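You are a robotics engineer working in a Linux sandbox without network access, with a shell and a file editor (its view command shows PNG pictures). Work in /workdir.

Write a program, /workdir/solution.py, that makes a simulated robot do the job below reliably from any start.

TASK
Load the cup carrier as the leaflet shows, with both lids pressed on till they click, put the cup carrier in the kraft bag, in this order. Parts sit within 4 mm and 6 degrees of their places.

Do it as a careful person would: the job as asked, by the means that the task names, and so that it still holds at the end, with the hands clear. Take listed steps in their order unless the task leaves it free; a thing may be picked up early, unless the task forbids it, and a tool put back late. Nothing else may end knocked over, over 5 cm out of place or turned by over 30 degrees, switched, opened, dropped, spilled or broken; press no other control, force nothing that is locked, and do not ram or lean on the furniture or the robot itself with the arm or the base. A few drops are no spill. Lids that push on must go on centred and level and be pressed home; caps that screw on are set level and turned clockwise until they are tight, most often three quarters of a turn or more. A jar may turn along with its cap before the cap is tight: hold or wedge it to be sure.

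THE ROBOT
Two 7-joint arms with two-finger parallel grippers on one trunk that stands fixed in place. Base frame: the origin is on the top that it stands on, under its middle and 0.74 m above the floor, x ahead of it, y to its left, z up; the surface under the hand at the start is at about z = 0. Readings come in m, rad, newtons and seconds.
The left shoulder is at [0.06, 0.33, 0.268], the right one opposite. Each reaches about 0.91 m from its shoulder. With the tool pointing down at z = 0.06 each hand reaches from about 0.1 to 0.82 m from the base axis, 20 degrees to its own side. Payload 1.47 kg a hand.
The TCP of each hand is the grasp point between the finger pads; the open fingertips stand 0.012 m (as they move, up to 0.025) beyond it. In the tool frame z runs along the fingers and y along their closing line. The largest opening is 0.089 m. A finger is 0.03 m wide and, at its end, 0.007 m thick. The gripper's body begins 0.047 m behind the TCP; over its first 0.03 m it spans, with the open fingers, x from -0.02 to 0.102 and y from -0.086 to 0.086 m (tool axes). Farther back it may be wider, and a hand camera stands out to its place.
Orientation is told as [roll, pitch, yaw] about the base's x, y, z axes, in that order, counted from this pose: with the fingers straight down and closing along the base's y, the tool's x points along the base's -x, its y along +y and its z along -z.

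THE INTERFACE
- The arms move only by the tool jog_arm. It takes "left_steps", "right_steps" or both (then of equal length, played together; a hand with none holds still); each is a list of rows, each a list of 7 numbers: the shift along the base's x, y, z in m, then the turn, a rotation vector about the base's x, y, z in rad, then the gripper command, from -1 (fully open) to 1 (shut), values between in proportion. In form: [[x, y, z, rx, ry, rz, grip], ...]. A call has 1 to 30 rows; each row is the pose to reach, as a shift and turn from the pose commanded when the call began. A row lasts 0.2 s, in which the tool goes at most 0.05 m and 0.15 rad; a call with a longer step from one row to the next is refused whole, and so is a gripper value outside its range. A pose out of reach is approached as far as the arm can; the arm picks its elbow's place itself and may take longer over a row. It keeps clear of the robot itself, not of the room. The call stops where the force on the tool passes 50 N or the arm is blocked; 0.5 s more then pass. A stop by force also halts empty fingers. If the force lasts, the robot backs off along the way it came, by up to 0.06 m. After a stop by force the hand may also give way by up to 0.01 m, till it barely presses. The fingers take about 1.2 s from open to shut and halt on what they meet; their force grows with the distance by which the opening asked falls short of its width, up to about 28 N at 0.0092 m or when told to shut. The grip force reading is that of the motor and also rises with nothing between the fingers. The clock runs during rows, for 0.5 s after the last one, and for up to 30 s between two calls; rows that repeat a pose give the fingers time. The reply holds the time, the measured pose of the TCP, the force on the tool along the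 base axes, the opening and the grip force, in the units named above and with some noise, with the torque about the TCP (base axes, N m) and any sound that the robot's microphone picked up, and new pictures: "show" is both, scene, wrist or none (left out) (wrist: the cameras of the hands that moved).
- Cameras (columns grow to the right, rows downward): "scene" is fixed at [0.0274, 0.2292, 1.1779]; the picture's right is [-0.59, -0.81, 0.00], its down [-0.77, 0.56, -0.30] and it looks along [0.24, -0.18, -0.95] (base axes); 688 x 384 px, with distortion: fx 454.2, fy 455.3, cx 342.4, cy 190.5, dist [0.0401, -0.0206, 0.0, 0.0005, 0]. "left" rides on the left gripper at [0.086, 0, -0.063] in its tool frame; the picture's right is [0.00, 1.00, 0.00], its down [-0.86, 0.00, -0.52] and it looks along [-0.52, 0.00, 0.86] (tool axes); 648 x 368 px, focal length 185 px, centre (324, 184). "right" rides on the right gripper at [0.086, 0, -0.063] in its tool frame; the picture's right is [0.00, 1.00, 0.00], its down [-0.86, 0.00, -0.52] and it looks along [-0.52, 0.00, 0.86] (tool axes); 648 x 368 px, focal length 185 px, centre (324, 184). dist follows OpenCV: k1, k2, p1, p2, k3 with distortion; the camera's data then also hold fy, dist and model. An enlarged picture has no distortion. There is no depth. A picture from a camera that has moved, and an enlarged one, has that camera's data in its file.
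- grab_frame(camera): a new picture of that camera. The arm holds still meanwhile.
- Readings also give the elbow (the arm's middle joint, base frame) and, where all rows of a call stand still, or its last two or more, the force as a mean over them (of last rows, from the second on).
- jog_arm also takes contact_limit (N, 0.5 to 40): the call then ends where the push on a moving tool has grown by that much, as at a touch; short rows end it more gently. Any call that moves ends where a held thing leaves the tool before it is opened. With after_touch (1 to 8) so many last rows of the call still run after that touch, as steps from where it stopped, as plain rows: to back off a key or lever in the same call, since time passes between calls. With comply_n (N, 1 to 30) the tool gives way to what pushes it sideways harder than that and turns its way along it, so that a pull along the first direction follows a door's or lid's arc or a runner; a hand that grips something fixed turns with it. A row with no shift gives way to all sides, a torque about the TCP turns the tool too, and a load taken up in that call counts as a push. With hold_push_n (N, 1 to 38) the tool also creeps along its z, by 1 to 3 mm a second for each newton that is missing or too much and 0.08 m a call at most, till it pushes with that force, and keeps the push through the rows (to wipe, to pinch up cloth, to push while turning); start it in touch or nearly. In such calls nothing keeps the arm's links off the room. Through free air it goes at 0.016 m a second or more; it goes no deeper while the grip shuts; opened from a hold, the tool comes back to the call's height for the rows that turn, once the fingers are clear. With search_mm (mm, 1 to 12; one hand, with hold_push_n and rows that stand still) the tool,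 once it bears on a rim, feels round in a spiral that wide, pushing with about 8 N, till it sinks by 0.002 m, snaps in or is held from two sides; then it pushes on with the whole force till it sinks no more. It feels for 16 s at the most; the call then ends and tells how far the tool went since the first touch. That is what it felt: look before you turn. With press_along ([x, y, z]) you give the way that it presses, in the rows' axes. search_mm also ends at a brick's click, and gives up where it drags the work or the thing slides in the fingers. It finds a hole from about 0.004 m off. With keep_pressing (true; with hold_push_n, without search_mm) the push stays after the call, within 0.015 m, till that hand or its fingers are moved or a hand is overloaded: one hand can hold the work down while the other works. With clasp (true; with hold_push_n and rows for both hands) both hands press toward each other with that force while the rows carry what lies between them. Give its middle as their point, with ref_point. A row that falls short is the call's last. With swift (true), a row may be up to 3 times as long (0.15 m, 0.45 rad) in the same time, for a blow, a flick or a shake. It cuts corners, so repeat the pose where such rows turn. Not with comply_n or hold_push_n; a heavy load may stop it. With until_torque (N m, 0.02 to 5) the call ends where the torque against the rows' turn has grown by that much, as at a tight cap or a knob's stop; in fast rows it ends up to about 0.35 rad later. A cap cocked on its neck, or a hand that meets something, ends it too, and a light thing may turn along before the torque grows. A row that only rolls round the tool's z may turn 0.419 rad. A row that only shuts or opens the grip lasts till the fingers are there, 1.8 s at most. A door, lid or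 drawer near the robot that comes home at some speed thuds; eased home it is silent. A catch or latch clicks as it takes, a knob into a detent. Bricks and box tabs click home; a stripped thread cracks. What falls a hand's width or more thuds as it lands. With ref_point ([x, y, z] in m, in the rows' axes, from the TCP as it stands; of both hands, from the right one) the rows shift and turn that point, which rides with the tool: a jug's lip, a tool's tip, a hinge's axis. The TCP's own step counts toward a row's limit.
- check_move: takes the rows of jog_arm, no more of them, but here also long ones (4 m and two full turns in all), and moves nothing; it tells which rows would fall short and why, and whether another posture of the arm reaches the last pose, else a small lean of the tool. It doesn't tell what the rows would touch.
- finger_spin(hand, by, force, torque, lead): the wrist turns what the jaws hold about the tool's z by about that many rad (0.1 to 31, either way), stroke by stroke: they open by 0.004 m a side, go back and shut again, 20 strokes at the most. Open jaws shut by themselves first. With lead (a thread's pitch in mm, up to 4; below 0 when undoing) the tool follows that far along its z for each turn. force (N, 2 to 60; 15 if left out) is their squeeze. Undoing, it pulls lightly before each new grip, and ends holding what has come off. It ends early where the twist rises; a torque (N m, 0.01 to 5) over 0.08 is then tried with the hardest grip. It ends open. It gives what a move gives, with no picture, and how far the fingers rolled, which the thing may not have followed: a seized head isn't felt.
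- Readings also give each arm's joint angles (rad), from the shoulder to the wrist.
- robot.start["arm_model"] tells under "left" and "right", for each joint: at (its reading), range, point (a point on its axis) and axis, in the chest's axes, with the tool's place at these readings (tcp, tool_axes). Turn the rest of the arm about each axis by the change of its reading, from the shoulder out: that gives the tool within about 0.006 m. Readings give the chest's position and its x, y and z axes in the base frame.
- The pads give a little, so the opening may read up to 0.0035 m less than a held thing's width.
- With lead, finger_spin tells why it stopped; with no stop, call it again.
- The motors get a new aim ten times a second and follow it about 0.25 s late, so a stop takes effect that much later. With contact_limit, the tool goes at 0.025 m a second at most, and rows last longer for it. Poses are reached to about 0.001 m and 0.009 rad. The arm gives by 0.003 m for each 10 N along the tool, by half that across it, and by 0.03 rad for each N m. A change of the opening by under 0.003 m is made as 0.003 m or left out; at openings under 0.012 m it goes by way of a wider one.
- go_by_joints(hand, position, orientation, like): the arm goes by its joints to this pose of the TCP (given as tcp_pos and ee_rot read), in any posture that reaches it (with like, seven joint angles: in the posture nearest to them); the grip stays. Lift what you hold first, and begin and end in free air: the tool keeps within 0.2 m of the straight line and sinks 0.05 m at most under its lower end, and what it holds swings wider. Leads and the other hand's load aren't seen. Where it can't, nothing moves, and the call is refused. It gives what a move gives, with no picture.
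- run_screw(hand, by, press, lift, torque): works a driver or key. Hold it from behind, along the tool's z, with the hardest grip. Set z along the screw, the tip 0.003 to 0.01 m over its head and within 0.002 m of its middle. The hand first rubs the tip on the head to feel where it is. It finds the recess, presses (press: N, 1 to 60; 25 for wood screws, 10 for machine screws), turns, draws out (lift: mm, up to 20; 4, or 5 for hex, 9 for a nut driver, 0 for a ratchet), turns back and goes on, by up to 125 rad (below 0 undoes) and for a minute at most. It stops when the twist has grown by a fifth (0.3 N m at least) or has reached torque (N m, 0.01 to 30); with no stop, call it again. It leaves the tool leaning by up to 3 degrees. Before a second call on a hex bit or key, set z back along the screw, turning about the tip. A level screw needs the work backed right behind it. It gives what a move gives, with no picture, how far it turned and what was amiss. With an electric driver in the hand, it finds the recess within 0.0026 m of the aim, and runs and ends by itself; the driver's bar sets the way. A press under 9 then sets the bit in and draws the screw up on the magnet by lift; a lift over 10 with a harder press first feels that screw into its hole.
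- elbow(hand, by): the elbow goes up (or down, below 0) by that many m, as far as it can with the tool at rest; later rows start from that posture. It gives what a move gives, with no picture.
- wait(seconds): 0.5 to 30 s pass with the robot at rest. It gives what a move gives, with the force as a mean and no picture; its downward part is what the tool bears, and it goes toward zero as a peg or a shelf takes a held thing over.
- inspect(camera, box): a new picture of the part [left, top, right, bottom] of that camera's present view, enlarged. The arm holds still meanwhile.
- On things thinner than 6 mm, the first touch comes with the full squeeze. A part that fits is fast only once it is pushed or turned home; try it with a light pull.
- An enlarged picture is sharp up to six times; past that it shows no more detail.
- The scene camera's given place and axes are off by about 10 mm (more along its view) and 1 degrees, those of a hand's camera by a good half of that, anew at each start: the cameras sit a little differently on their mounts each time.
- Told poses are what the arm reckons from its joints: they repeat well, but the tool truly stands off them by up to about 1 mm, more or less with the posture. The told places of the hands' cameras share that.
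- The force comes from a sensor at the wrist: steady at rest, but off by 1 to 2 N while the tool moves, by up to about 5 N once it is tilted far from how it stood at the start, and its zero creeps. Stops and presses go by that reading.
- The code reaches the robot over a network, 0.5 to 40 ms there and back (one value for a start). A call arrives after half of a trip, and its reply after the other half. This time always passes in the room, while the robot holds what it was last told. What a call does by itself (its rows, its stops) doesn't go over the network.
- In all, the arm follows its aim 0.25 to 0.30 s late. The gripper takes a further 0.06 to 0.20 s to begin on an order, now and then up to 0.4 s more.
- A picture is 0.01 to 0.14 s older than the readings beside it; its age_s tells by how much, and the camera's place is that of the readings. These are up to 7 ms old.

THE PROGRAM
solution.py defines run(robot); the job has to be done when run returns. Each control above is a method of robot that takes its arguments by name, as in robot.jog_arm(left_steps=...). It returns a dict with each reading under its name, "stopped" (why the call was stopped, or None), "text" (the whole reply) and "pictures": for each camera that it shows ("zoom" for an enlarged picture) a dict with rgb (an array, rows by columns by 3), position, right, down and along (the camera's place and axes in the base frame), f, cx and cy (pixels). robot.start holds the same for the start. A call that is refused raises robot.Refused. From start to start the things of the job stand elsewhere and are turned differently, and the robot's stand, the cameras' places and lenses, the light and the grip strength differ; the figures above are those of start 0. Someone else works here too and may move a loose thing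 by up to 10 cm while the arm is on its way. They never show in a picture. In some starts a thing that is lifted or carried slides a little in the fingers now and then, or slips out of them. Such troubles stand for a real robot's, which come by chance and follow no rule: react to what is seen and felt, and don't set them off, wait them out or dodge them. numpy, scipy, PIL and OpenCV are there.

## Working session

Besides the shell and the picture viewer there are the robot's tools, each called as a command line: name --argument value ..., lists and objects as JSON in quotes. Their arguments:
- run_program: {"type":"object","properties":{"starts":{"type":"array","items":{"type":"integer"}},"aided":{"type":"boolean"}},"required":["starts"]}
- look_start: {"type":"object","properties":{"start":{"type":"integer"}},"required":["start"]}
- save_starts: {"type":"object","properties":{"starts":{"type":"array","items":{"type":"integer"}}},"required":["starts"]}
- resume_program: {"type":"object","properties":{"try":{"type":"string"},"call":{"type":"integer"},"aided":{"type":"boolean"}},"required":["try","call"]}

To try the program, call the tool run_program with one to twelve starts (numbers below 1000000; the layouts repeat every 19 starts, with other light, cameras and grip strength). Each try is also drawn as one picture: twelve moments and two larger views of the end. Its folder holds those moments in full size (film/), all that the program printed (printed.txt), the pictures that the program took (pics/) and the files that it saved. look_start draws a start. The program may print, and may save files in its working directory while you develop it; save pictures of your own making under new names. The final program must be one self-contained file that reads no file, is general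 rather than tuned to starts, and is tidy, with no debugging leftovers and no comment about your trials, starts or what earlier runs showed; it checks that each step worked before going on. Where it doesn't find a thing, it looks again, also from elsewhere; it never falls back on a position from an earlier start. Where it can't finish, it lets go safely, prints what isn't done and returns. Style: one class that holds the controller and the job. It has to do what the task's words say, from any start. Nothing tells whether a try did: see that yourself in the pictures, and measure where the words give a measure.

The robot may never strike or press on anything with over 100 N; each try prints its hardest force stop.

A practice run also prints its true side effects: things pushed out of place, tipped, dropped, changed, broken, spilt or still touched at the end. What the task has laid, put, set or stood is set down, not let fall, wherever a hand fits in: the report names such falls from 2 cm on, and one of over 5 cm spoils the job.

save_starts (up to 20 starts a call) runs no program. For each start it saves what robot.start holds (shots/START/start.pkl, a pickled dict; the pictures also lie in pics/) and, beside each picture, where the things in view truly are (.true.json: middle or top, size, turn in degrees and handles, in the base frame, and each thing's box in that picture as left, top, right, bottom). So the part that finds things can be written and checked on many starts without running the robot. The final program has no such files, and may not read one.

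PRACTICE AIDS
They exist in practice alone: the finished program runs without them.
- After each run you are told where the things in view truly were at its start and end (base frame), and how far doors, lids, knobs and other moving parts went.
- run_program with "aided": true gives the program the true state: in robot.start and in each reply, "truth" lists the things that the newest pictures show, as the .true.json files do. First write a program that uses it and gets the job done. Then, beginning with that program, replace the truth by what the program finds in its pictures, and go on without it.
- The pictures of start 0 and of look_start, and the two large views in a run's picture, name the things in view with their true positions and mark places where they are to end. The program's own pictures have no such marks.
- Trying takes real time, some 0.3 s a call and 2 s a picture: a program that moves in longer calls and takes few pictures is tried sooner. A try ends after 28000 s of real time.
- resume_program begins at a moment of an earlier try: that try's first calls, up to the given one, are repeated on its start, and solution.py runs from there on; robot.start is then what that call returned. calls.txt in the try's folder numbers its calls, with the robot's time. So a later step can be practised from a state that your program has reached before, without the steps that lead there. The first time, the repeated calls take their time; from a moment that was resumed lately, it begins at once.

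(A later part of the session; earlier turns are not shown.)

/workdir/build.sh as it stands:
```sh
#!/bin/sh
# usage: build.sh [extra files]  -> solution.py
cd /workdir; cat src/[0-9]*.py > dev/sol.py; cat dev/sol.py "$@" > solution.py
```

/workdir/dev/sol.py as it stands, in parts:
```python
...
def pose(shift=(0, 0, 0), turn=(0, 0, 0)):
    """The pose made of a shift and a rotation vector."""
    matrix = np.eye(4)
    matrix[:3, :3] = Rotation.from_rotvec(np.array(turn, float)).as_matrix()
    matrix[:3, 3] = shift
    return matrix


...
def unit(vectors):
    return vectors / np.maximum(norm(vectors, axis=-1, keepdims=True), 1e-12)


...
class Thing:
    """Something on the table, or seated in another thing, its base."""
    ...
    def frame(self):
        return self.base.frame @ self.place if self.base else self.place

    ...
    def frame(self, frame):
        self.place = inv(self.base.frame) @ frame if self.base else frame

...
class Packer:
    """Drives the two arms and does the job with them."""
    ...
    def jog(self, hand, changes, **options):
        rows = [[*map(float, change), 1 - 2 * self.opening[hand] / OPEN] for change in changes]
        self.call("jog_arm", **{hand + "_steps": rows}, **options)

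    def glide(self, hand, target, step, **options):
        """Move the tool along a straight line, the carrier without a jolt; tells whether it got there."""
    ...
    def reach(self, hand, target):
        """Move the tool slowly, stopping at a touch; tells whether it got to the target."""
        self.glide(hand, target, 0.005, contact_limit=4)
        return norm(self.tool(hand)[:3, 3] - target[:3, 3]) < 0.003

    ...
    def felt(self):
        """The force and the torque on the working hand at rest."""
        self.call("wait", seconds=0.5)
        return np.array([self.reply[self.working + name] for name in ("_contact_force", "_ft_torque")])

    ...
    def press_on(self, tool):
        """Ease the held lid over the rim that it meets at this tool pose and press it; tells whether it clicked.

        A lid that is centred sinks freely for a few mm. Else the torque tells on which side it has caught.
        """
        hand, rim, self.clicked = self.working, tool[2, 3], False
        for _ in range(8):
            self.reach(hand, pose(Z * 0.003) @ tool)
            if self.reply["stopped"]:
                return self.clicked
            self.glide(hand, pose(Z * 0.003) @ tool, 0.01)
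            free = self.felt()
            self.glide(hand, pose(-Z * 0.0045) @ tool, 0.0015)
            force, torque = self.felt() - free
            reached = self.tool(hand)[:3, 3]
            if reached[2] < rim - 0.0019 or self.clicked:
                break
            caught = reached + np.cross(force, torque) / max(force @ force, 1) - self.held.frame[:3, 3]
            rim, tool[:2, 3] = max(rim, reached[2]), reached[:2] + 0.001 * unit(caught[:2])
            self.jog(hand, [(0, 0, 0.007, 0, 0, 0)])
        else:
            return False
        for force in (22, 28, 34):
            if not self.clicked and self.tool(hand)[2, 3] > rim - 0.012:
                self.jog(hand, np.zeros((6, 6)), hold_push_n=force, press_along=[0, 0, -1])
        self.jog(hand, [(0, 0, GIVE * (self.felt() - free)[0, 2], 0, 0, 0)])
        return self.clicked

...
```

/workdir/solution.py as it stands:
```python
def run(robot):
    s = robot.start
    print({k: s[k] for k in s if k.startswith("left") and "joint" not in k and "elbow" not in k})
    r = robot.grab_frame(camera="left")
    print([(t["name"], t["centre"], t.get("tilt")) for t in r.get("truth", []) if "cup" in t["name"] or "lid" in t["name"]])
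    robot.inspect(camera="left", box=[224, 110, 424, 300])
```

```bash
cd /workdir && cat src/15_class.py src/30_motion.py
```

```text
class Thing:
    """Something on the table, or seated in another thing, its base."""

    def __init__(self, kind, place, base=None, colour=None):
        self.kind, self.place, self.base, self.colour = kind, place, base, colour

    @property
    def frame(self):
        return self.base.frame @ self.place if self.base else self.place

    @frame.setter
    def frame(self, frame):
        self.place = inv(self.base.frame) @ frame if self.base else frame

    @property
    def points(self):
        return moved(self.frame, SKINS[self.kind])

    @property
    def solids(self):
        return placed(self.frame, SOLIDS[self.kind])

    @property
    def socketed(self):
        """Whether it sits in a hole or on a rim, where it can lean a little."""
        return bool(self.base) and self.kind != "carrier"

    @property
    def entry(self):
        """The shifts, in base axes, by which it has to come into its place; None where that is straight down."""
        return BAG_ENTRY @ self.base.frame[:3, :3].T if self.base and self.base.kind == "bag" else None

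    @contextmanager
    def imagined(self, frame):
        """Take it to be in another frame for the time being."""
        before = self.base, self.place
        self.base, self.place = None, frame
        yield
        self.base, self.place = before

    def rests_on(self, other):
        """Whether it is the other thing or goes along with it."""
        return self is other or bool(self.base and self.base.rests_on(other))


class View:
    """A picture from a hand's camera, with the tool, the fingers and the spheres round the robot as they stood."""

    def __init__(self, hand, picture, tool, jaws, body):
        self.hand, self.tool, self.jaws, self.body = hand, tool, jaws, body
        axes = np.transpose([picture[name] for name in ("right", "down", "along")])
        self.told = pose(picture["position"], Rotation.from_matrix(axes).as_rotvec())
        self.focal, self.centre = picture["f"], np.array([picture["cx"], picture["cy"]]) - 0.5
        self.rgb = picture["rgb"]
        self.size = np.array(self.rgb.shape[1::-1])
        self.features = None


class Missing(Exception):
    """The things given are not seen where they were."""


class Unfinished(Exception):
    """The job cannot go on."""


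class Packer:
    """Drives the two arms and does the job with them."""

    def __init__(self, robot):
        self.robot, self.reply = robot, robot.start
        self.arms = {hand: self.build_arm(hand) for hand in SIDE}
        for hand, arm in self.arms.items():
            arm.stops = np.array([self.folded(hand, bearing, *spot) for bearing in np.arange(-1.6, 2.9, 0.4)
                                  for spot in ((0.15, 0.58), (0.3, 0.45), (0.48, 0.45))])
            arm.other = self.folded(OTHER[hand], 2.8, 0.35, 0.5)
        self.working = "left"
        self.opening = dict.fromkeys(SIDE, OPEN)
        self.mounts = {hand: np.zeros(6) for hand in SIDE}
        self.things = []
        self.held = self.way = None
        self.hover = 0.3
        self.ground = None
        self.clicked = False
        self.vouched, self.failures, self.tries = [], [], Counter()
        self.chance = np.random.default_rng(0)

    # ------------------------------------------------------------------------------ readings

    def call(self, control, **arguments):
        self.reply = getattr(self.robot, control)(**arguments)
        self.clicked |= "snap" in self.reply["text"]

    def all(self, kind):
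        return [thing for thing in self.things if thing.kind == kind]

    def holds(self, kind):
        return bool(self.held) and self.held.kind == kind

    def joints(self, hand):
        return np.array(self.reply[hand + "_joint angles"])

    def tool(self, hand):
        turn = Rotation.from_euler("xyz", self.reply[hand + "_ee_rot"]).as_rotvec()
        return pose(self.reply[hand + "_tcp_pos"], turn) @ DOWN

    def obstacles(self, moving=None, into_bag=False):
        """The solids of all known things but the one that moves, with the wall behind the leaflet."""
        bagging = moving and any(map(moving.rests_on, self.all("bag")))
        extra = {"leaflet": [WALL], "bag": PARTED_HANDLES if into_bag else HANDLES if bagging else OVER_BAG}
        solids = [solid for thing in self.things if not thing.rests_on(moving)
                  for solid in thing.solids + placed(thing.frame, extra.get(thing.kind, []))]
        return solids if self.all("leaflet") else solids + UNSEEN

    @staticmethod
    def load_beads(thing, way):
        """Spheres, in the tool frame, round a thing that is held this way."""
        return np.c_[moved(inv(way.tool), BEADS[thing.kind][:, :3]), BEADS[thing.kind][:, 3]]

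    def transit_gap(self, hand, postures):
        """For each posture, how much room is left beyond what a move through free air needs."""
        held, opening = self.held, self.opening[hand]
        load = self.load_beads(held, self.way) if held else None
        low = block((-2, 2), (-2, 2), (-1, 0.165 if self.all("bag") else 0.275))
        gap = np.min([self.robot_gap(hand, postures, opening, load) - 0.02,
                      self.room_gap(hand, postures, opening, self.obstacles(held) + [TABLE], load) - 0.02,
                      self.room_gap(hand, postures, opening, [low], load, first_link=7)], 0)
        if held and held.kind in ("cup", "carrier"):
            leans = lean(self.tool_at(hand, postures) @ inv(self.way.tool))
            gap = np.minimum(gap, 0.1 * (0.12 + 2 * lean(self.way.tool @ DOWN) - leans))
        return gap

    # ------------------------------------------------------------------------------ motion

    def jog(self, hand, changes, **options):
        rows = [[*map(float, change), 1 - 2 * self.opening[hand] / OPEN] for change in changes]
        self.call("jog_arm", **{hand + "_steps": rows}, **options)

    def glide(self, hand, target, step, **options):
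        """Move the tool along a straight line, the carrier without a jolt; tells whether it got there."""
        start = self.tool(hand)
        change = np.r_[target[:3, 3] - start[:3, 3], turn_between(start, target)]
        count = int(min(max(norm(change[:3]) / step, norm(change[3:]) / 0.05), 29)) + 1
        shares = eased(min(3 * count, 30)) if self.holds("carrier") else np.linspace(0, 1, count + 1)
        self.jog(hand, np.outer(shares[1:], change), **options)
        self.check_grip()
        return not self.reply["stopped"] and norm(self.tool(hand)[:3, 3] - target[:3, 3]) < 0.003

    def reach(self, hand, target):
        """Move the tool slowly, stopping at a touch; tells whether it got to the target."""
        self.glide(hand, target, 0.005, contact_limit=4)
        return norm(self.tool(hand)[:3, 3] - target[:3, 3]) < 0.003

    def grip(self, hand, opening):
        """Drive the fingers to an opening; gives the opening that they reach."""
        self.opening[hand] = opening
        self.jog(hand, np.zeros((2, 6)))
        return self.reply[hand + "_grip_width"]

    def swing(self, hand, posture):
        """Turn the joints evenly toward a posture while the tool stays near a straight line; gives the share made."""
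        for share in (1, 0.5, 0.3, 0.15):
            postures = self.joints(hand) + np.outer(np.linspace(0, share, 12), posture - self.joints(hand))
            tools = self.tool_at(hand, postures)
            points = tools[:, :3, 3]
            stray = cdist(points, np.linspace(points[0], points[-1], 12)).min(1).max()
            if stray < 0.15 and points[:, 2].min() > points[[0, -1], 2].min() - 0.035:
                angles = Rotation.from_matrix((tools[-1] @ DOWN)[:3, :3]).as_euler("xyz").tolist()
                with suppress(self.robot.Refused):
                    self.call("go_by_joints", hand=hand, position=points[-1].tolist(), orientation=angles,
                              like=postures[-1].tolist())
                    astray = self.reply["stopped"] or np.abs(self.joints(hand) - postures[-1]).max() >= 0.7
                    return 0 if astray else share
        return self.carry(hand, posture) if np.abs(posture - self.joints(hand)).max() < 1 else 0

    def carry(self, hand, posture):
        """Lead the tool gently toward a posture; the carrier is kept level, so that nothing in it tips."""
        def level(tool):
            if not self.holds("carrier"):
                return tool
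            return steadied(tool @ inv(self.way.tool), self.way.point, np.pi) @ self.way.tool

        if self.holds("carrier") and lean(self.held.frame) > 0.03:
            self.glide(hand, level(self.tool(hand)), 0.01)
        joints, start = self.joints(hand), self.tool(hand)
        for share in (1, 0.5, 0.3, 0.15):
            postures = joints + np.outer(share * eased(30), posture - joints)
            tools = np.array([level(tool) for tool in self.tool_at(hand, postures)])
            if max(norm(np.diff(tools[:, :3, 3], axis=0), axis=1).max() / 0.025,
                   norm(turn_between(tools[:-1], tools[1:]), axis=1).max() / 0.09) < 1:
                break
        self.jog(hand, np.c_[tools[1:, :3, 3] - tools[0, :3, 3], turn_between(start, tools[1:])])
        return share if norm(self.tool(hand)[:3, 3] - tools[-1, :3, 3]) < 0.01 else 0

    def free_share(self, hand, start, end, lack):
        """The share of the even way from one posture to another that is free.

        Its two ends may lack so much room, but from there on the room has to grow.
        """
        count = int(np.abs(end - start).max() / 0.1) + 1
        steps = np.arange(1, count + 1)
        least = np.minimum(0.003 * np.array([steps, count - steps]) - np.reshape(lack, (2, 1)), 0).min(0)
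        return np.argmax(np.r_[self.transit_gap(hand, np.linspace(start, end, count + 1)[1:]) < least, True]) / count

    def plain_stops(self, hand, ends):
        """Postures at which a way between two others may turn: above or beside them, or drawn in high."""
        shifts = [pose(Z * 0.12)] + [pose(0.14 * spin[:3, 0] + Z * 0.03) for spin in ROUND[::3]]
        tools = np.vstack([shift @ self.tool_at(hand, ends) for shift in shifts])
        beside, good = self.solve(hand, tools, np.tile(ends, (len(shifts), 1)))
        return np.vstack([beside[good], *(self.arms[hand].stops + np.r_[np.zeros(6), roll] for roll in ends[:, 6])])

    def winding_stops(self, hand, ends, lack):
        """The postures along a winding way between two others: a tree of free legs grows from each until they meet."""
        arm, trees = self.arms[hand], [[[end]] for end in ends]

        def grow(side, aim):
            path = min(trees[side], key=lambda path: norm(path[-1] - aim))
            share = self.free_share(hand, path[-1], aim, (lack[side] * (len(path) == 1), 0))
            tip = path[-1] + (aim - path[-1]) * (share if share == 1 else 0.7 * share)
            if share and self.transit_gap(hand, tip[None])[0] > 0.002:
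                trees[side].append(path + [tip])
                return share
            return 0

        for side in (0, 1) * 600:
            aim = trees[side][self.chance.integers(len(trees[side]))][-1] + self.chance.normal(0, 0.4, 7)
            if grow(side, np.clip(aim, arm.low + 0.15, arm.high - 0.15)) and grow(1 - side, trees[side][-1][-1]) == 1:
                return np.array(trees[0][-1] + trees[1][-1])
        return ends

    def route(self, hand, ends, lack, stops, barred):
        """The postures after the first on the shortest free way between two, by some of the stops; or None."""
        nodes = np.vstack([ends, stops[self.transit_gap(hand, stops) > 0]])
        queue, done = [(0.0, 0.0, [0])], set()
        while queue:
            _, length, path = heapq.heappop(queue)
            leg = nodes[path[-2:]]
            if path[-1] in done or len(path) > 1 and (
                    any(np.abs(leg - other).max() < 0.2 for other in barred)
                    or self.free_share(hand, *leg, lack * [path[-2] == 0, path[-1] == 1]) < 1):
                continue
            if path[-1] == 1:
                return nodes[path[1:]]
            done.add(path[-1])
            ahead = length + 0.4 + norm(nodes - nodes[path[-1]], axis=1)
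            for node in set(range(len(nodes))) - done:
                heapq.heappush(queue, (ahead[node] + norm(nodes[node] - ends[1]), ahead[node], path + [node]))
        return None

    def travel(self, hand, goal):
        """Take an arm through free air to a posture; tells whether it got there."""
        barred, way = [], goal[None]
        for _ in range(24):
            ends = np.array([self.joints(hand), goal])
            lack = np.maximum(0.004 - self.transit_gap(hand, ends), 0)
            way = self.route(hand, ends, lack, np.vstack([way[:-1], self.plain_stops(hand, ends)]), barred)
            if way is None:
                way = self.route(hand, ends, lack, self.winding_stops(hand, ends, lack), barred)
            if way is None:
                break
            share = (self.carry if self.holds("carrier") else self.swing)(hand, way[0])
            self.check_grip()
            if share == 1 and len(way) == 1:
                return True
            if share == 0:
                barred.append([ends[0], way[0]])
            way = way[int(share == 1):]
        return False

    def park(self, hand):
        """Swing an arm behind the table, out of the other's way; tells whether it is there."""
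        posture = self.folded(hand, 2.8, 0.35, 0.5, self.joints(hand)[6])
        return np.abs(posture - self.joints(hand)).max() < 0.3 or self.travel(hand, posture)

    def use(self, hand):
        if not self.park(OTHER[hand]):
            raise Unfinished(f"the {OTHER[hand]} arm finds no way to its resting place")
        self.working = hand
```

```bash
cd /workdir && cat dev/fake.py | head -80; grep -l "PUT lid cup" runs/07[0-9]_*/trace.txt | wc -l; grep -h -A6 "PUT lid cup" runs/07[0-9]_*/trace.txt | grep -c "NOT IN"
```

```text
import pickle,sys,json,numpy as np
sys.path.insert(0,'/workdir/dev')
np.set_printoptions(precision=3,suppress=True,linewidth=200)
class Fake:
    class Refused(Exception): pass
    def __init__(s,n): s.start=pickle.load(open(f'/workdir/shots/{n}/start.pkl','rb'))
def load(n): return pickle.load(open(f'/workdir/data/s{n}.pkl','rb'))
def truths(T):
    import sol
    K={'cup carrier':'carrier','black tea cup':'cup','green tea cup':'cup','syrup vial':'vial','paper-wrapped straw':'straw','napkin bundle':'napkin','sip lid':'lid','kraft bag':'bag','leaflet':'leaflet','straw stand':'stand'}
    out=[]
    for t in T:
        if t['name'] not in K: continue
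        k=K[t['name']]
        if k=='bag':
            c=np.array(t['corners']); d=c[2]-c[1]; f=sol.pose((*c.mean(0)[:2],0),sol.Z*np.arctan2(d[1],d[0]))
        else: f=sol.pose((*t['centre'][:2],t['foot_top_z'][0]),sol.Z*np.radians(t['yaw']))
        if not any(o.kind==k and np.linalg.norm(o.frame[:2,3]-f[:2,3])<0.02 for o in out):
            out.append(sol.Thing(k,f,colour={'black':'red','green':'green'}.get(t['name'][:5])))
    return out
def views(D,tags='ab'):
    import sol
    return [sol.View(e['hand'],e['pic'],e['tool'],sol.placed(e['tool'],sol.fingers(sol.OPEN)),sol.MAST) for e in D['log'] if e['tag'] in tags]
def overlay(c,view,things,box=None,scale=1,gam=0.7,reach=0.002):
    import sol,cv2
    im=(255*(view.rgb[:,:,::-1]/255.)**gam).astype(np.uint8); o=np.zeros(2)
    if box is not None: o=np.array(box[:2]); im=im[box[1]:box[3],box[0]:box[2]]
    im=cv2.resize(im,None,fx=scale,fy=scale,interpolation=cv2.INTER_CUBIC)
    for t in things:
        for v,e in c.sightings(t,[view]):
            e=sol.turned(t.frame,e); px,_=c.project(v,e['point']); m,con,ef=c.match(v,e,reach)
            for p,mm,cc,f in zip(px,m,con,ef):
                ok=cc>0.15 and abs(mm)<max(0.8,0.0008*np.linalg.norm(f))
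                cv2.circle(im,tuple(np.rint(((p-o+0.5)*scale-0.5)*16).astype(int)),20,(0,255,0) if ok else (255,0,255),-1,cv2.LINE_AA,4)
    return im
def sheet(ims,n,out='/tmp/o.png'):
    import cv2
    H=max(i.shape[0] for i in ims);W=max(i.shape[1] for i in ims)
    l=[cv2.copyMakeBorder(i,0,H-i.shape[0],0,W-i.shape[1],cv2.BORDER_CONSTANT) for i in ims]
    while len(l)%n: l.append(np.zeros_like(l[0]))
    cv2.imwrite(out,np.vstack([np.hstack(l[i:i+n]) for i in range(0,len(l),n)]))
def fits(run,start='*'):
    import sol,glob
    F=pickle.load(open(glob.glob(f'/workdir/runs/{int(run):03d}_start{start}')[0]+'/fits.pkl','rb'))
    for f in F:
        v=sol.View.__new__(sol.View); v.__dict__.update(f['view']); f['view']=old(v)
    return F
def restore(f,c=None,key='before'):
    import sol
    c=c or sol.Packer(Fake(0)); c.mounts=f['mounts']; c.things=[sol.Thing(k,fr) for k,fr,me in f['state'] if not me]
    t=sol.Thing(f['kind'],f[key]); c.things.append(t); return c,t

def snap(run,start,i):
    import sol
    from types import SimpleNamespace
    S=pickle.load(open(f'/workdir/runs/{int(run):03d}_start{start}/snaps.pkl','rb'))[i]
    r=Fake(0); r.start=S['start']; c=sol.Packer(r)
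    c.things=[sol.Thing(k,p,None,col) for k,p,b,col in S['things']]
    for t,(k,p,b,col) in zip(c.things,S['things']): t.base=None if b is None else c.things[b]
    c.reply,c.mounts,c.opening,c.working=S['reply'],S['mounts'],S['opening'],S['working']
    if S['held'] is not None: c.held=c.things[S['held']]; c.way=SimpleNamespace(**S['way'])
    if S['ground'] is not None: c.ground=sol.Delaunay(S['ground'])
    c.failures,c.hover=S['failures'],S['hover']
    if 'views' in S:
        V=[]
        for d in S['views']:
            v=sol.View.__new__(sol.View); v.__dict__.update(d); V.append(old(v))
        S['views']=V
    return c,S

def old(v):
    import sol
    if not hasattr(v,'jaws'): v.jaws=v.fingers; v.body=sol.MAST
    return v
26
14
```

```bash
cd /workdir && python - <<'E'
import glob,re,collections
C=collections.Counter(); bad=[]
for f in sorted(glob.glob('runs/0[5-8]*_*/trace.txt')):
    L=open(f).read().split('\n')
    for i,l in enumerate(L):
        if 'PUT lid cup' in l:
            last=None
            for j in range(i+1,min(i+40,len(L))):
                m=L[j]
                if not m.strip(): break
                if 'HELD' in m: last=int(m.split()[0])
                if last and ('jog_arm None' in m or 'NOT IN' in m):
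                    n=int(m.split()[0])-last
                    C[(n,'NOT' if 'NOT IN' in m else 'press')]+=1
                    if 'NOT IN' in m or n>9: bad.append((f,n,m[:60]))
                    break
                if 'MISSING' in m or 'NOT IN' in m: C['other']+=1; break
print(sorted(C.items(),key=str))
for b in bad: print(b)
E
```

```text
[('other', 11), ((13, 'press'), 1), ((31, 'press'), 1), ((43, 'press'), 1), ((49, 'NOT'), 1), ((7, 'press'), 153)]
('runs/050_start104/trace.txt', 43, " 320   420    jog_arm None ['heard: snap'] [ 367.5 -200.9  1")
('runs/061_start153/trace.txt', 13, " 257   352    jog_arm None ['heard: snap'] [ 290.7 -296.6  1")
('runs/077_start137/trace.txt', 49, ' 542   839   NOT IN [248.1 135.9 126.9] lean 0.2')
('runs/077_start147/trace.txt', 31, " 453   706    jog_arm None ['heard: snap'] [ 147.9 -183.   1")
```

```bash
cd /workdir && cat > /tmp/p1.py <<'E'


def run(robot):
    np.set_printoptions(precision=1, suppress=True, linewidth=200)
    c = Packer(robot); hand = "left"; c.opening[hand] = 0.041
    t0 = pose(-Z * 0.0007) @ c.tool(hand)      # true rim contact about here
    for dx, dy in [(0, 0), (1, 0), (-1, 0), (0, 1), (0, -1), (2, 0), (-2, 0), (0, 2), (0, -2), (3, 0), (-3, 0), (0, 3), (0, -3), (0, 0)]:
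        tool = pose((dx * 1e-3, dy * 1e-3, 0)) @ t0
        c.glide(hand, pose(Z * 0.003) @ tool, 0.01); c.glide(hand, pose(Z * 0.003) @ tool, 0.01)
        free = c.felt(); at = c.tool(hand)[:3, 3]
        out = [f'{dx:2d} {dy:2d} at {(at - t0[:3, 3]) * 1e3}']
        for dz in (0.0075, 0.0025):
            c.jog(hand, np.outer(np.linspace(0, 1, int(dz / 0.0015) + 2)[1:], (0, 0, -dz, 0, 0, 0)))
            f, t = c.felt() - free
            out.append(f'| d {(c.tool(hand)[:3, 3] - t0[:3, 3]) * 1e3} F {f} lever {(np.cross(f, t) / max(f @ f, 1) * 1e3)[:2]} {c.clicked}')
        print(*out)
        c.jog(hand, [(0, 0, 0.01, 0, 0, 0)])
E
./build.sh /tmp/p1.py
```

```text
(no output)
```

resume_program --try "080_start181" --call 246 --aided true

```text
start 181: the program ran to its end; ended at 455 s after 112 calls; force stops 0; side effects: sip lid is still touched; picture: runs/090_start181/film.png
truly, at the start (base frame, m): cup carrier middle [0.189, -0.148, 0.089], turned 74.0 degrees; black tea cup middle [0.345, -0.001, 0.058], turned 6.0 degrees; syrup vial middle [0.166, 0.313, 0.035], turned 154.0 degrees; green tea cup middle [0.413, 0.236, 0.058], turned 28.0 degrees; syrup vial middle [0.106, 0.05, 0.035], turned 164.0 degrees; paper-wrapped straw middle [0.293, 0.249, 0.08], turned -85.0 degrees; paper-wrapped straw middle [0.243, 0.245, 0.08], turned -85.0 degrees; napkin bundle middle [0.168, 0.238, 0.05], turned -175.0 degrees; sip lid middle [0.326, 0.11, 0.01], turned 15.0 degrees; sip lid middle [0.396, 0.383, 0.01], turned -28.0 degrees; kraft bag middle [0.259, -0.41, 0.075]
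truly, at the end (base frame, m): cup carrier middle [0.19, -0.151, 0.089], turned 74.0 degrees; black tea cup middle [0.192, -0.207, 0.069], turned -145.0 degrees; syrup vial middle [0.141, -0.187, 0.047], turned -27.0 degrees; green tea cup middle [0.222, -0.106, 0.069], turned -153.0 degrees; syrup vial middle [0.169, -0.093, 0.047], turned -123.0 degrees; paper-wrapped straw middle [0.293, 0.249, 0.08], turned -85.0 degrees; paper-wrapped straw middle [0.243, 0.245, 0.08], turned -85.0 degrees; napkin bundle middle [0.154, -0.14, 0.057], turned 74.0 degrees; sip lid middle [0.192, -0.202, 0.139], turned -106.0 degrees; sip lid middle [0.396, 0.383, 0.01], turned -28.0 degrees; kraft bag middle [0.259, -0.41, 0.075]
 0  0 at [-0.1  0.4  3.1] | d [ 0.1 -0.6 -2.7] F [-0.1 -0.1  2.6] lever [26.7 11.7] False | d [ 0.3 -0.8 -2.9] F [0.3 0.4 5.9] lever [6.7 6.7] False
 1  0 at [ 1.3 -0.9  3.5] | d [ 1.6 -1.4 -0.3] F [-0.4  0.4  6. ] lever [-26.4  11.6] False | d [ 1.4 -2.3 -0.6] F [-0.6  0.8  8.8] lever [-30.4   8.9] False
-1  0 at [-1.1 -0.3  3.1] | d [-0.3 -1.6  1. ] F [0.9 0.8 7.2] lever [16.5  1. ] False | d [ 1.3 -2.1  0.7] F [ 0.9  0.9 10.2] lever [22.4  7.6] False
 0  1 at [0.2 0.8 3.3] | d [ 0.2 -1.1 -0.3] F [-0.7  0.5  7.1] lever [-11.2 -25.1] False | d [-0.1 -1.7 -0.6] F [-1.2  0.1  9.5] lever [-21.8 -17.7] False
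 0 -1 at [ 0.7 -1.3  3.7] | d [ 0.3 -1.5 -2.5] F [0.  0.7 2.5] lever [ 3.7 14.8] False | d [ 0.7 -1.7 -2.9] F [-0.9  1.   5.8] lever [13.7 21.8] False
 2  0 at [2.3 0.  3.2] | d [ 1.7 -1.4  0.1] F [-1.   1.2  6.8] lever [-38.7  -5. ] False | d [ 1.4 -1.6 -0.1] F [-0.7  0.4  9.5] lever [-35.5   0. ] False
-2  0 at [-1.8  0.   3.2] | d [-0.5 -1.1  0.9] F [0.5 1.7 7.3] lever [32.3 12.6] False | d [-0.2 -1.6  0.6] F [ 0.7  2.1 10.2] lever [31.7  9.1] False
 0  2 at [0.3 1.6 3.7] | d [0.7 0.1 0.5] F [0.2 0.3 7. ] lever [14.2 -2.8] False | d [-0.1  0.2 -0.4] F [0.  0.6 8.6] lever [-4.6 -8.1] False
 0 -2 at [-0.3 -2.3  2.5] | d [ 0.2 -2.6 -2.2] F [-0.3  1.5  4.3] lever [13.7 37. ] False | d [ 0.6 -3.1 -3. ] F [-0.2  1.4  5.5] lever [-4.7 17.1] False
 3  0 at [3.4 0.7 2.7] | d [ 3.1 -1.1  0.6] F [-1.   2.1  8. ] lever [-22.5   0.9] False | d [ 3.  -1.8  0.3] F [-0.5  2.2 10.4] lever [-25.9   0.9] False
-3  0 at [-2.8 -0.4  3.2] | d [-2.6 -1.2  0.8] F [-0.1  1.5  7.5] lever [35.6 29.6] False | d [-2.5 -1.7  0.4] F [ 0.1  1.8 10.2] lever [33.8 27.5] False
 0  3 at [0.2 2.1 3.4] | d [0.9 0.8 0.5] F [-0.2  0.7  7.4] lever [16.2 -5.3] False | d [0.5 0.4 0.2] F [0.1 0.8 9.8] lever [ 4.1 -5.1] False
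 0 -3 at [ 0.5 -3.4  3.5] | d [ 0.4 -3.8 -2.9] F [-0.1 -0.4  2.6] lever [22.5 48.8] False | d [ 0.5 -4.1 -3.1] F [-0.2  0.5  5.4] lever [16.5 31.2] False
 0  0 at [ 0.1 -0.5  3.6] | d [ 0.6 -1.3  0.4] F [0.2 1.  7.1] lever [ 3.  -9.7] False | d [ 0.  -1.4  0. ] F [-0.3  1.   9.4] lever [ 7.6 -5.2] False
```

```bash
cd /workdir && cat > /tmp/p2.py <<'E'


def ease(self, tool, variant):
    hand, rim = self.working, tool[2, 3]
    for n in range(8):
        self.reach(hand, pose(Z * 0.003) @ tool)
        if self.reply["stopped"] and variant == 'A':
            return 'stopped', n
        self.glide(hand, pose(Z * 0.003) @ tool, 0.01)
        free = self.felt()
        self.glide(hand, pose(-Z * 0.0045) @ tool, 0.0015)
        force, torque = self.felt() - free
        reached = self.tool(hand)[:3, 3]
        if reached[2] < rim - 0.0019:
            return 'sunk', n
        caught = reached + np.cross(force, torque) / max(force @ force, 1) - self.held.frame[:3, 3]
        rim = max(rim, reached[2])
        if variant == 'A':
            tool[:2, 3] = reached[:2] + 0.001 * unit(caught[:2])
        elif variant == 'B':
            tool[:3, 3] = *(tool[:2, 3] + 0.001 * unit(caught[:2])), rim
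        self.jog(hand, [(0, 0, 0.007, 0, 0, 0)])
    return 'failed', 8


def run(robot):
    np.set_printoptions(precision=1, suppress=True, linewidth=200)
    c = Packer(robot); hand = c.working = "left" if robot.start["left_grip_width"] < 0.06 else "right"; c.opening[hand] = 0.041
    t0 = c.tool(hand); rng = np.random.default_rng(1)
    def truth():
        T = robot.grab_frame(camera=hand)["truth"]; p = c.tool(hand)[:3, 3]
        near = lambda k: min((t for t in T if t["name"].endswith(k)), key=lambda t: norm(np.array(t["centre"])[:2] - p[:2]))
        return np.array(near("lid")["centre"]), np.array(near("cup")["centre"]), near("lid")["tilt"]
    for k in range(12):
        a = rng.uniform(0, 2 * np.pi); r = (0, 1.5, 2.5)[k % 3]; dz = (0, -2.3, 0, 1)[k % 4]
        for variant in 'AB':
            c.held = None
            c.glide(hand, pose(Z * 0.008) @ t0, 0.01)
            lid, cup, tilt = truth(); now = c.tool(hand)
            t0 = pose(cup + Z * 0.0675 - lid) @ now; t0[:3, :3] = c.tool(hand)[:3, :3]
            c.held = Thing("lid", pose(lid - Z * 0.01)); c.way = SimpleNamespace(tool=inv(c.held.frame) @ now, gripped=0.052)
            res = ease(c, pose(np.array([r * np.cos(a), r * np.sin(a), dz]) * 1e-3) @ t0, variant)
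            lid2, cup2, tilt = truth()
            print(variant, f'r {r} dz {dz:4}', res, 'lid-cup', (lid2 - cup2) * 1e3, 'tilt', tilt, 'cup moved', (cup2 - cup)[:2] * 1e3)
            c.jog(hand, [(0, 0, 0.007, 0, 0, 0)])
E
./build.sh /tmp/p2.py
```

```text
(no output)
```

resume_program --try "080_start181" --call 246 --aided true

```text
start 181: the program ran to its end; ended at 576 s after 282 calls; force stops 0; side effects: sip lid is still touched; picture: runs/091_start181/film.png
truly, at the start (base frame, m): cup carrier middle [0.189, -0.148, 0.089], turned 74.0 degrees; black tea cup middle [0.345, -0.001, 0.058], turned 6.0 degrees; syrup vial middle [0.166, 0.313, 0.035], turned 154.0 degrees; green tea cup middle [0.413, 0.236, 0.058], turned 28.0 degrees; syrup vial middle [0.106, 0.05, 0.035], turned 164.0 degrees; paper-wrapped straw middle [0.293, 0.249, 0.08], turned -85.0 degrees; paper-wrapped straw middle [0.243, 0.245, 0.08], turned -85.0 degrees; napkin bundle middle [0.168, 0.238, 0.05], turned -175.0 degrees; sip lid middle [0.326, 0.11, 0.01], turned 15.0 degrees; sip lid middle [0.396, 0.383, 0.01], turned -28.0 degrees; kraft bag middle [0.259, -0.41, 0.075]
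truly, at the end (base frame, m): cup carrier middle [0.19, -0.149, 0.089], turned 74.0 degrees; black tea cup middle [0.198, -0.204, 0.245], turned -144.0 degrees; syrup vial middle [0.141, -0.185, 0.047], turned -27.0 degrees; green tea cup middle [0.222, -0.104, 0.069], turned -153.0 degrees; syrup vial middle [0.169, -0.091, 0.047], turned -123.0 degrees; paper-wrapped straw middle [0.293, 0.249, 0.08], turned -85.0 degrees; paper-wrapped straw middle [0.243, 0.245, 0.08], turned -85.0 degrees; napkin bundle middle [0.154, -0.138, 0.057], turned 74.0 degrees; sip lid middle [0.197, -0.204, 0.308], turned -105.0 degrees; sip lid middle [0.396, 0.383, 0.01], turned -28.0 degrees; kraft bag middle [0.259, -0.41, 0.075]
A r 0 dz    0 ('sunk', 0) lid-cup [ 0.  0. 64.] tilt 1 cup moved [0. 0.]
B r 0 dz    0 ('sunk', 0) lid-cup [ 0. -1. 63.] tilt 0 cup moved [0. 0.]
A r 1.5 dz -2.3 ('sunk', 1) lid-cup [ 0. -1. 64.] tilt 3 cup moved [ 0. -2.]
B r 1.5 dz -2.3 ('sunk', 4) lid-cup [ 0. -1. 64.] tilt 3 cup moved [ 0. -2.]
A r 2.5 dz    0 ('sunk', 1) lid-cup [ 1.  0. 63.] tilt 1 cup moved [0. 0.]
B r 2.5 dz    0 ('sunk', 2) lid-cup [ 0.  0. 64.] tilt 1 cup moved [0. 0.]
A r 0 dz    1 ('sunk', 0) lid-cup [ 0. -1. 64.] tilt 1 cup moved [0. 0.]
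B r 0 dz    1 ('sunk', 0) lid-cup [ 0.  0. 65.] tilt 1 cup moved [0. 0.]
A r 1.5 dz    0 ('sunk', 1) lid-cup [ 0.  0. 65.] tilt 1 cup moved [0. 0.]
B r 1.5 dz    0 ('sunk', 1) lid-cup [ 0.  1. 64.] tilt 2 cup moved [0. 0.]
A r 2.5 dz -2.3 ('sunk', 1) lid-cup [ 0.  0. 63.] tilt 0 cup moved [ 0. -1.]
B r 2.5 dz -2.3 ('sunk', 0) lid-cup [ 0.  0. 63.] tilt 0 cup moved [-2.  1.]
A r 0 dz    0 ('sunk', 0) lid-cup [-1.  0. 63.] tilt 0 cup moved [1. 0.]
B r 0 dz    0 ('sunk', 0) lid-cup [ 0.  0. 62.] tilt 0 cup moved [0. 0.]
A r 1.5 dz    1 ('sunk', 0) lid-cup [ 0.  0. 63.] tilt 0 cup moved [-1.  2.]
B r 1.5 dz    1 ('sunk', 0) lid-cup [ 0.  0. 62.] tilt 0 cup moved [-1.  1.]
A r 2.5 dz    0 ('sunk', 0) lid-cup [-1.  0. 62.] tilt 0 cup moved [-2. -1.]
B r 2.5 dz    0 ('sunk', 0) lid-cup [ 0.  1. 62.] tilt 0 cup moved [-2. -1.]
A r 0 dz -2.3 ('sunk', 0) lid-cup [-1.  0. 63.] tilt 0 cup moved [1. 1.]
B r 0 dz -2.3 ('sunk', 0) lid-cup [-1.  0. 62.] tilt 0 cup moved [1. 0.]
A r 1.5 dz    0 ('sunk', 0) lid-cup [ 0.  0. 63.] tilt 0 cup moved [ 0. -1.]
B r 1.5 dz    0 ('sunk', 0) lid-cup [ 0.  0. 62.] tilt 0 cup moved [ 0. -1.]
A r 2.5 dz    1 ('sunk', 0) lid-cup [ 0.  0. 63.] tilt 0 cup moved [-2. -1.]
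B r 2.5 dz    1 ('sunk', 0) lid-cup [-1.  1. 63.] tilt 0 cup moved [-2. -1.]
```

```bash
cd /workdir && python - <<'E'
s=open('/tmp/p2.py').read()
s=s.replace("""        self.jog(hand, [(0, 0, 0.007, 0, 0, 0)])
    return 'failed', 8""","""        elif variant == 'C':
            tool[:3, 3] = *(reached[:2] + 0.001 * unit(caught[:2])), rim
        elif variant == 'D':
            tool[:3, 3] = *((tool[:2, 3] + reached[:2]) / 2 + 0.001 * unit(caught[:2])), rim
        self.jog(hand, [(0, 0, 0.007, 0, 0, 0)])
    return 'failed', 8""")
s=s.replace("if self.reply[\"stopped\"] and variant == 'A':","if self.reply[\"stopped\"]:")
s=s.replace("for variant in 'AB':","for variant in 'ABCD':\n            if c.clicked: return print('clicked')")
s=s.replace("r = (0, 1.5, 2.5)[k % 3]; dz = (0, -2.3, 0, 1)[k % 4]","r = (2, 3, 1.5)[k % 3]; dz = 0 if k < 6 else -2")
s=s.replace("""print(variant, f'r {r} dz {dz:4}', res, 'lid-cup', (lid2 - cup2) * 1e3, 'tilt', tilt, 'cup moved', (cup2 - cup)[:2] * 1e3)""",
"""print(variant, r, dz, *res, round((lid2 - cup2)[2] * 1e3), 't', tilt, end=' | ' if variant != 'D' else '\\n')""")
open('/tmp/p2.py','w').write(s)
E
./build.sh /tmp/p2.py; sed -n '305,315p' runs/081_start181/calls.txt
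```

```text
305 409.3 s inspect
306 409.3 s inspect
307 410.9 s jog_arm
308 412.6 s jog_arm
309 413.4 s jog_arm
310 414.4 s wait
311 416.1 s jog_arm
312 417.2 s wait
313 418.9 s jog_arm
314 420.6 s jog_arm
315 421.7 s wait
```

resume_program --try "081_start181" --call 310 --aided true

```text
start 181: the program ran to its end; ended at 1609 s after 1300 calls; force stops 0; side effects: sip lid is still touched; picture: runs/092_start181/film.png
truly, at the start (base frame, m): cup carrier middle [0.189, -0.148, 0.089], turned 74.0 degrees; black tea cup middle [0.345, -0.001, 0.058], turned 6.0 degrees; syrup vial middle [0.166, 0.313, 0.035], turned 154.0 degrees; green tea cup middle [0.413, 0.236, 0.058], turned 28.0 degrees; syrup vial middle [0.106, 0.05, 0.035], turned 164.0 degrees; paper-wrapped straw middle [0.293, 0.249, 0.08], turned -85.0 degrees; paper-wrapped straw middle [0.243, 0.245, 0.08], turned -85.0 degrees; napkin bundle middle [0.168, 0.238, 0.05], turned -175.0 degrees; sip lid middle [0.326, 0.11, 0.01], turned 15.0 degrees; sip lid middle [0.396, 0.383, 0.01], turned -28.0 degrees; kraft bag middle [0.259, -0.41, 0.075]
truly, at the end (base frame, m): cup carrier middle [0.196, -0.166, 0.089], turned 70.0 degrees; black tea cup middle [0.196, -0.22, 0.069], turned -153.0 degrees; syrup vial middle [0.145, -0.199, 0.047], turned -31.0 degrees; green tea cup middle [0.229, -0.123, 0.069], turned 48.0 degrees; syrup vial middle [0.178, -0.107, 0.047], turned -126.0 degrees; paper-wrapped straw middle [0.293, 0.249, 0.08], turned -85.0 degrees; paper-wrapped straw middle [0.243, 0.245, 0.08], turned -85.0 degrees; napkin bundle middle [0.16, -0.153, 0.057], turned 70.0 degrees; sip lid middle [0.196, -0.22, 0.132], turned -124.0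 degrees; sip lid middle [0.228, -0.122, 0.139], turned 167.0 degrees; kraft bag middle [0.259, -0.41, 0.075]; straw stand middle [0.218, 0.242, 0.02], turned -175.0 degrees; leaflet middle [0.607, 0.049, 0.133], turned -95.0 degrees
A 2 0 sunk 1 65 t 1 | B 2 0 sunk 3 64 t 1 | C 2 0 sunk 1 64 t 1 | D 2 0 sunk 2 64 t 1
A 3 0 sunk 3 64 t 3 | B 3 0 failed 8 69 t 4 | C 3 0 sunk 7 67 t 5 | D 3 0 sunk 4 66 t 5
A 1.5 0 sunk 1 63 t 1 | B 1.5 0 sunk 0 65 t 1 | C 1.5 0 sunk 0 63 t 1 | D 1.5 0 sunk 1 64 t 1
A 2 0 sunk 3 66 t 5 | B 2 0 sunk 1 65 t 5 | C 2 0 failed 8 70 t 6 | D 2 0 sunk 2 64 t 2
A 3 0 sunk 2 66 t 3 | B 3 0 sunk 5 63 t 1 | C 3 0 sunk 1 63 t 1 | D 3 0 sunk 3 64 t 1
A 1.5 0 sunk 1 64 t 1 | B 1.5 0 sunk 1 64 t 1 | C 1.5 0 sunk 1 64 t 2 | D 1.5 0 sunk 1 64 t 3
A 2 -2 failed 8 68 t 8 | B 2 -2 sunk 2 65 t 2 | C 2 -2 sunk 4 65 t 4 | D 2 -2 failed 8 69 t 6
A 3 -2 failed 8 68 t 2 | B 3 -2 sunk 4 65 t 2 | C 3 -2 sunk 1 65 t 2 | D 3 -2 sunk 3 64 t 1
A 1.5 -2 sunk 3 64 t 1 | B 1.5 -2 stopped 0 68 t 1 | C 1.5 -2 sunk 1 64 t 3 | D 1.5 -2 sunk 2 64 t 3
A 2 -2 sunk 1 63 t 1 | B 2 -2 sunk 1 64 t 0 | C 2 -2 sunk 1 63 t 1 | D 2 -2 sunk 2 64 t 1
A 3 -2 failed 8 68 t 6 | B 3 -2 failed 8 69 t 6 | C 3 -2 failed 8 70 t 7 | D 3 -2 failed 8 69 t 7
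A 1.5 -2 stopped 0 71 t 7 | B 1.5 -2 stopped 0 71 t 7 | C 1.5 -2 failed 8 69 t 2 | D 1.5 -2 sunk 6 64 t 1
```

```bash
cd /workdir && ./build.sh && cmp solution.py dev/solution_run080.py && cmp solution.py runs/080_start180/solution.py && echo "clean build identical to run 080"; ls runs | tail -3
```

```text
clean build identical to run 080
090_start181
091_start181
092_start181
```

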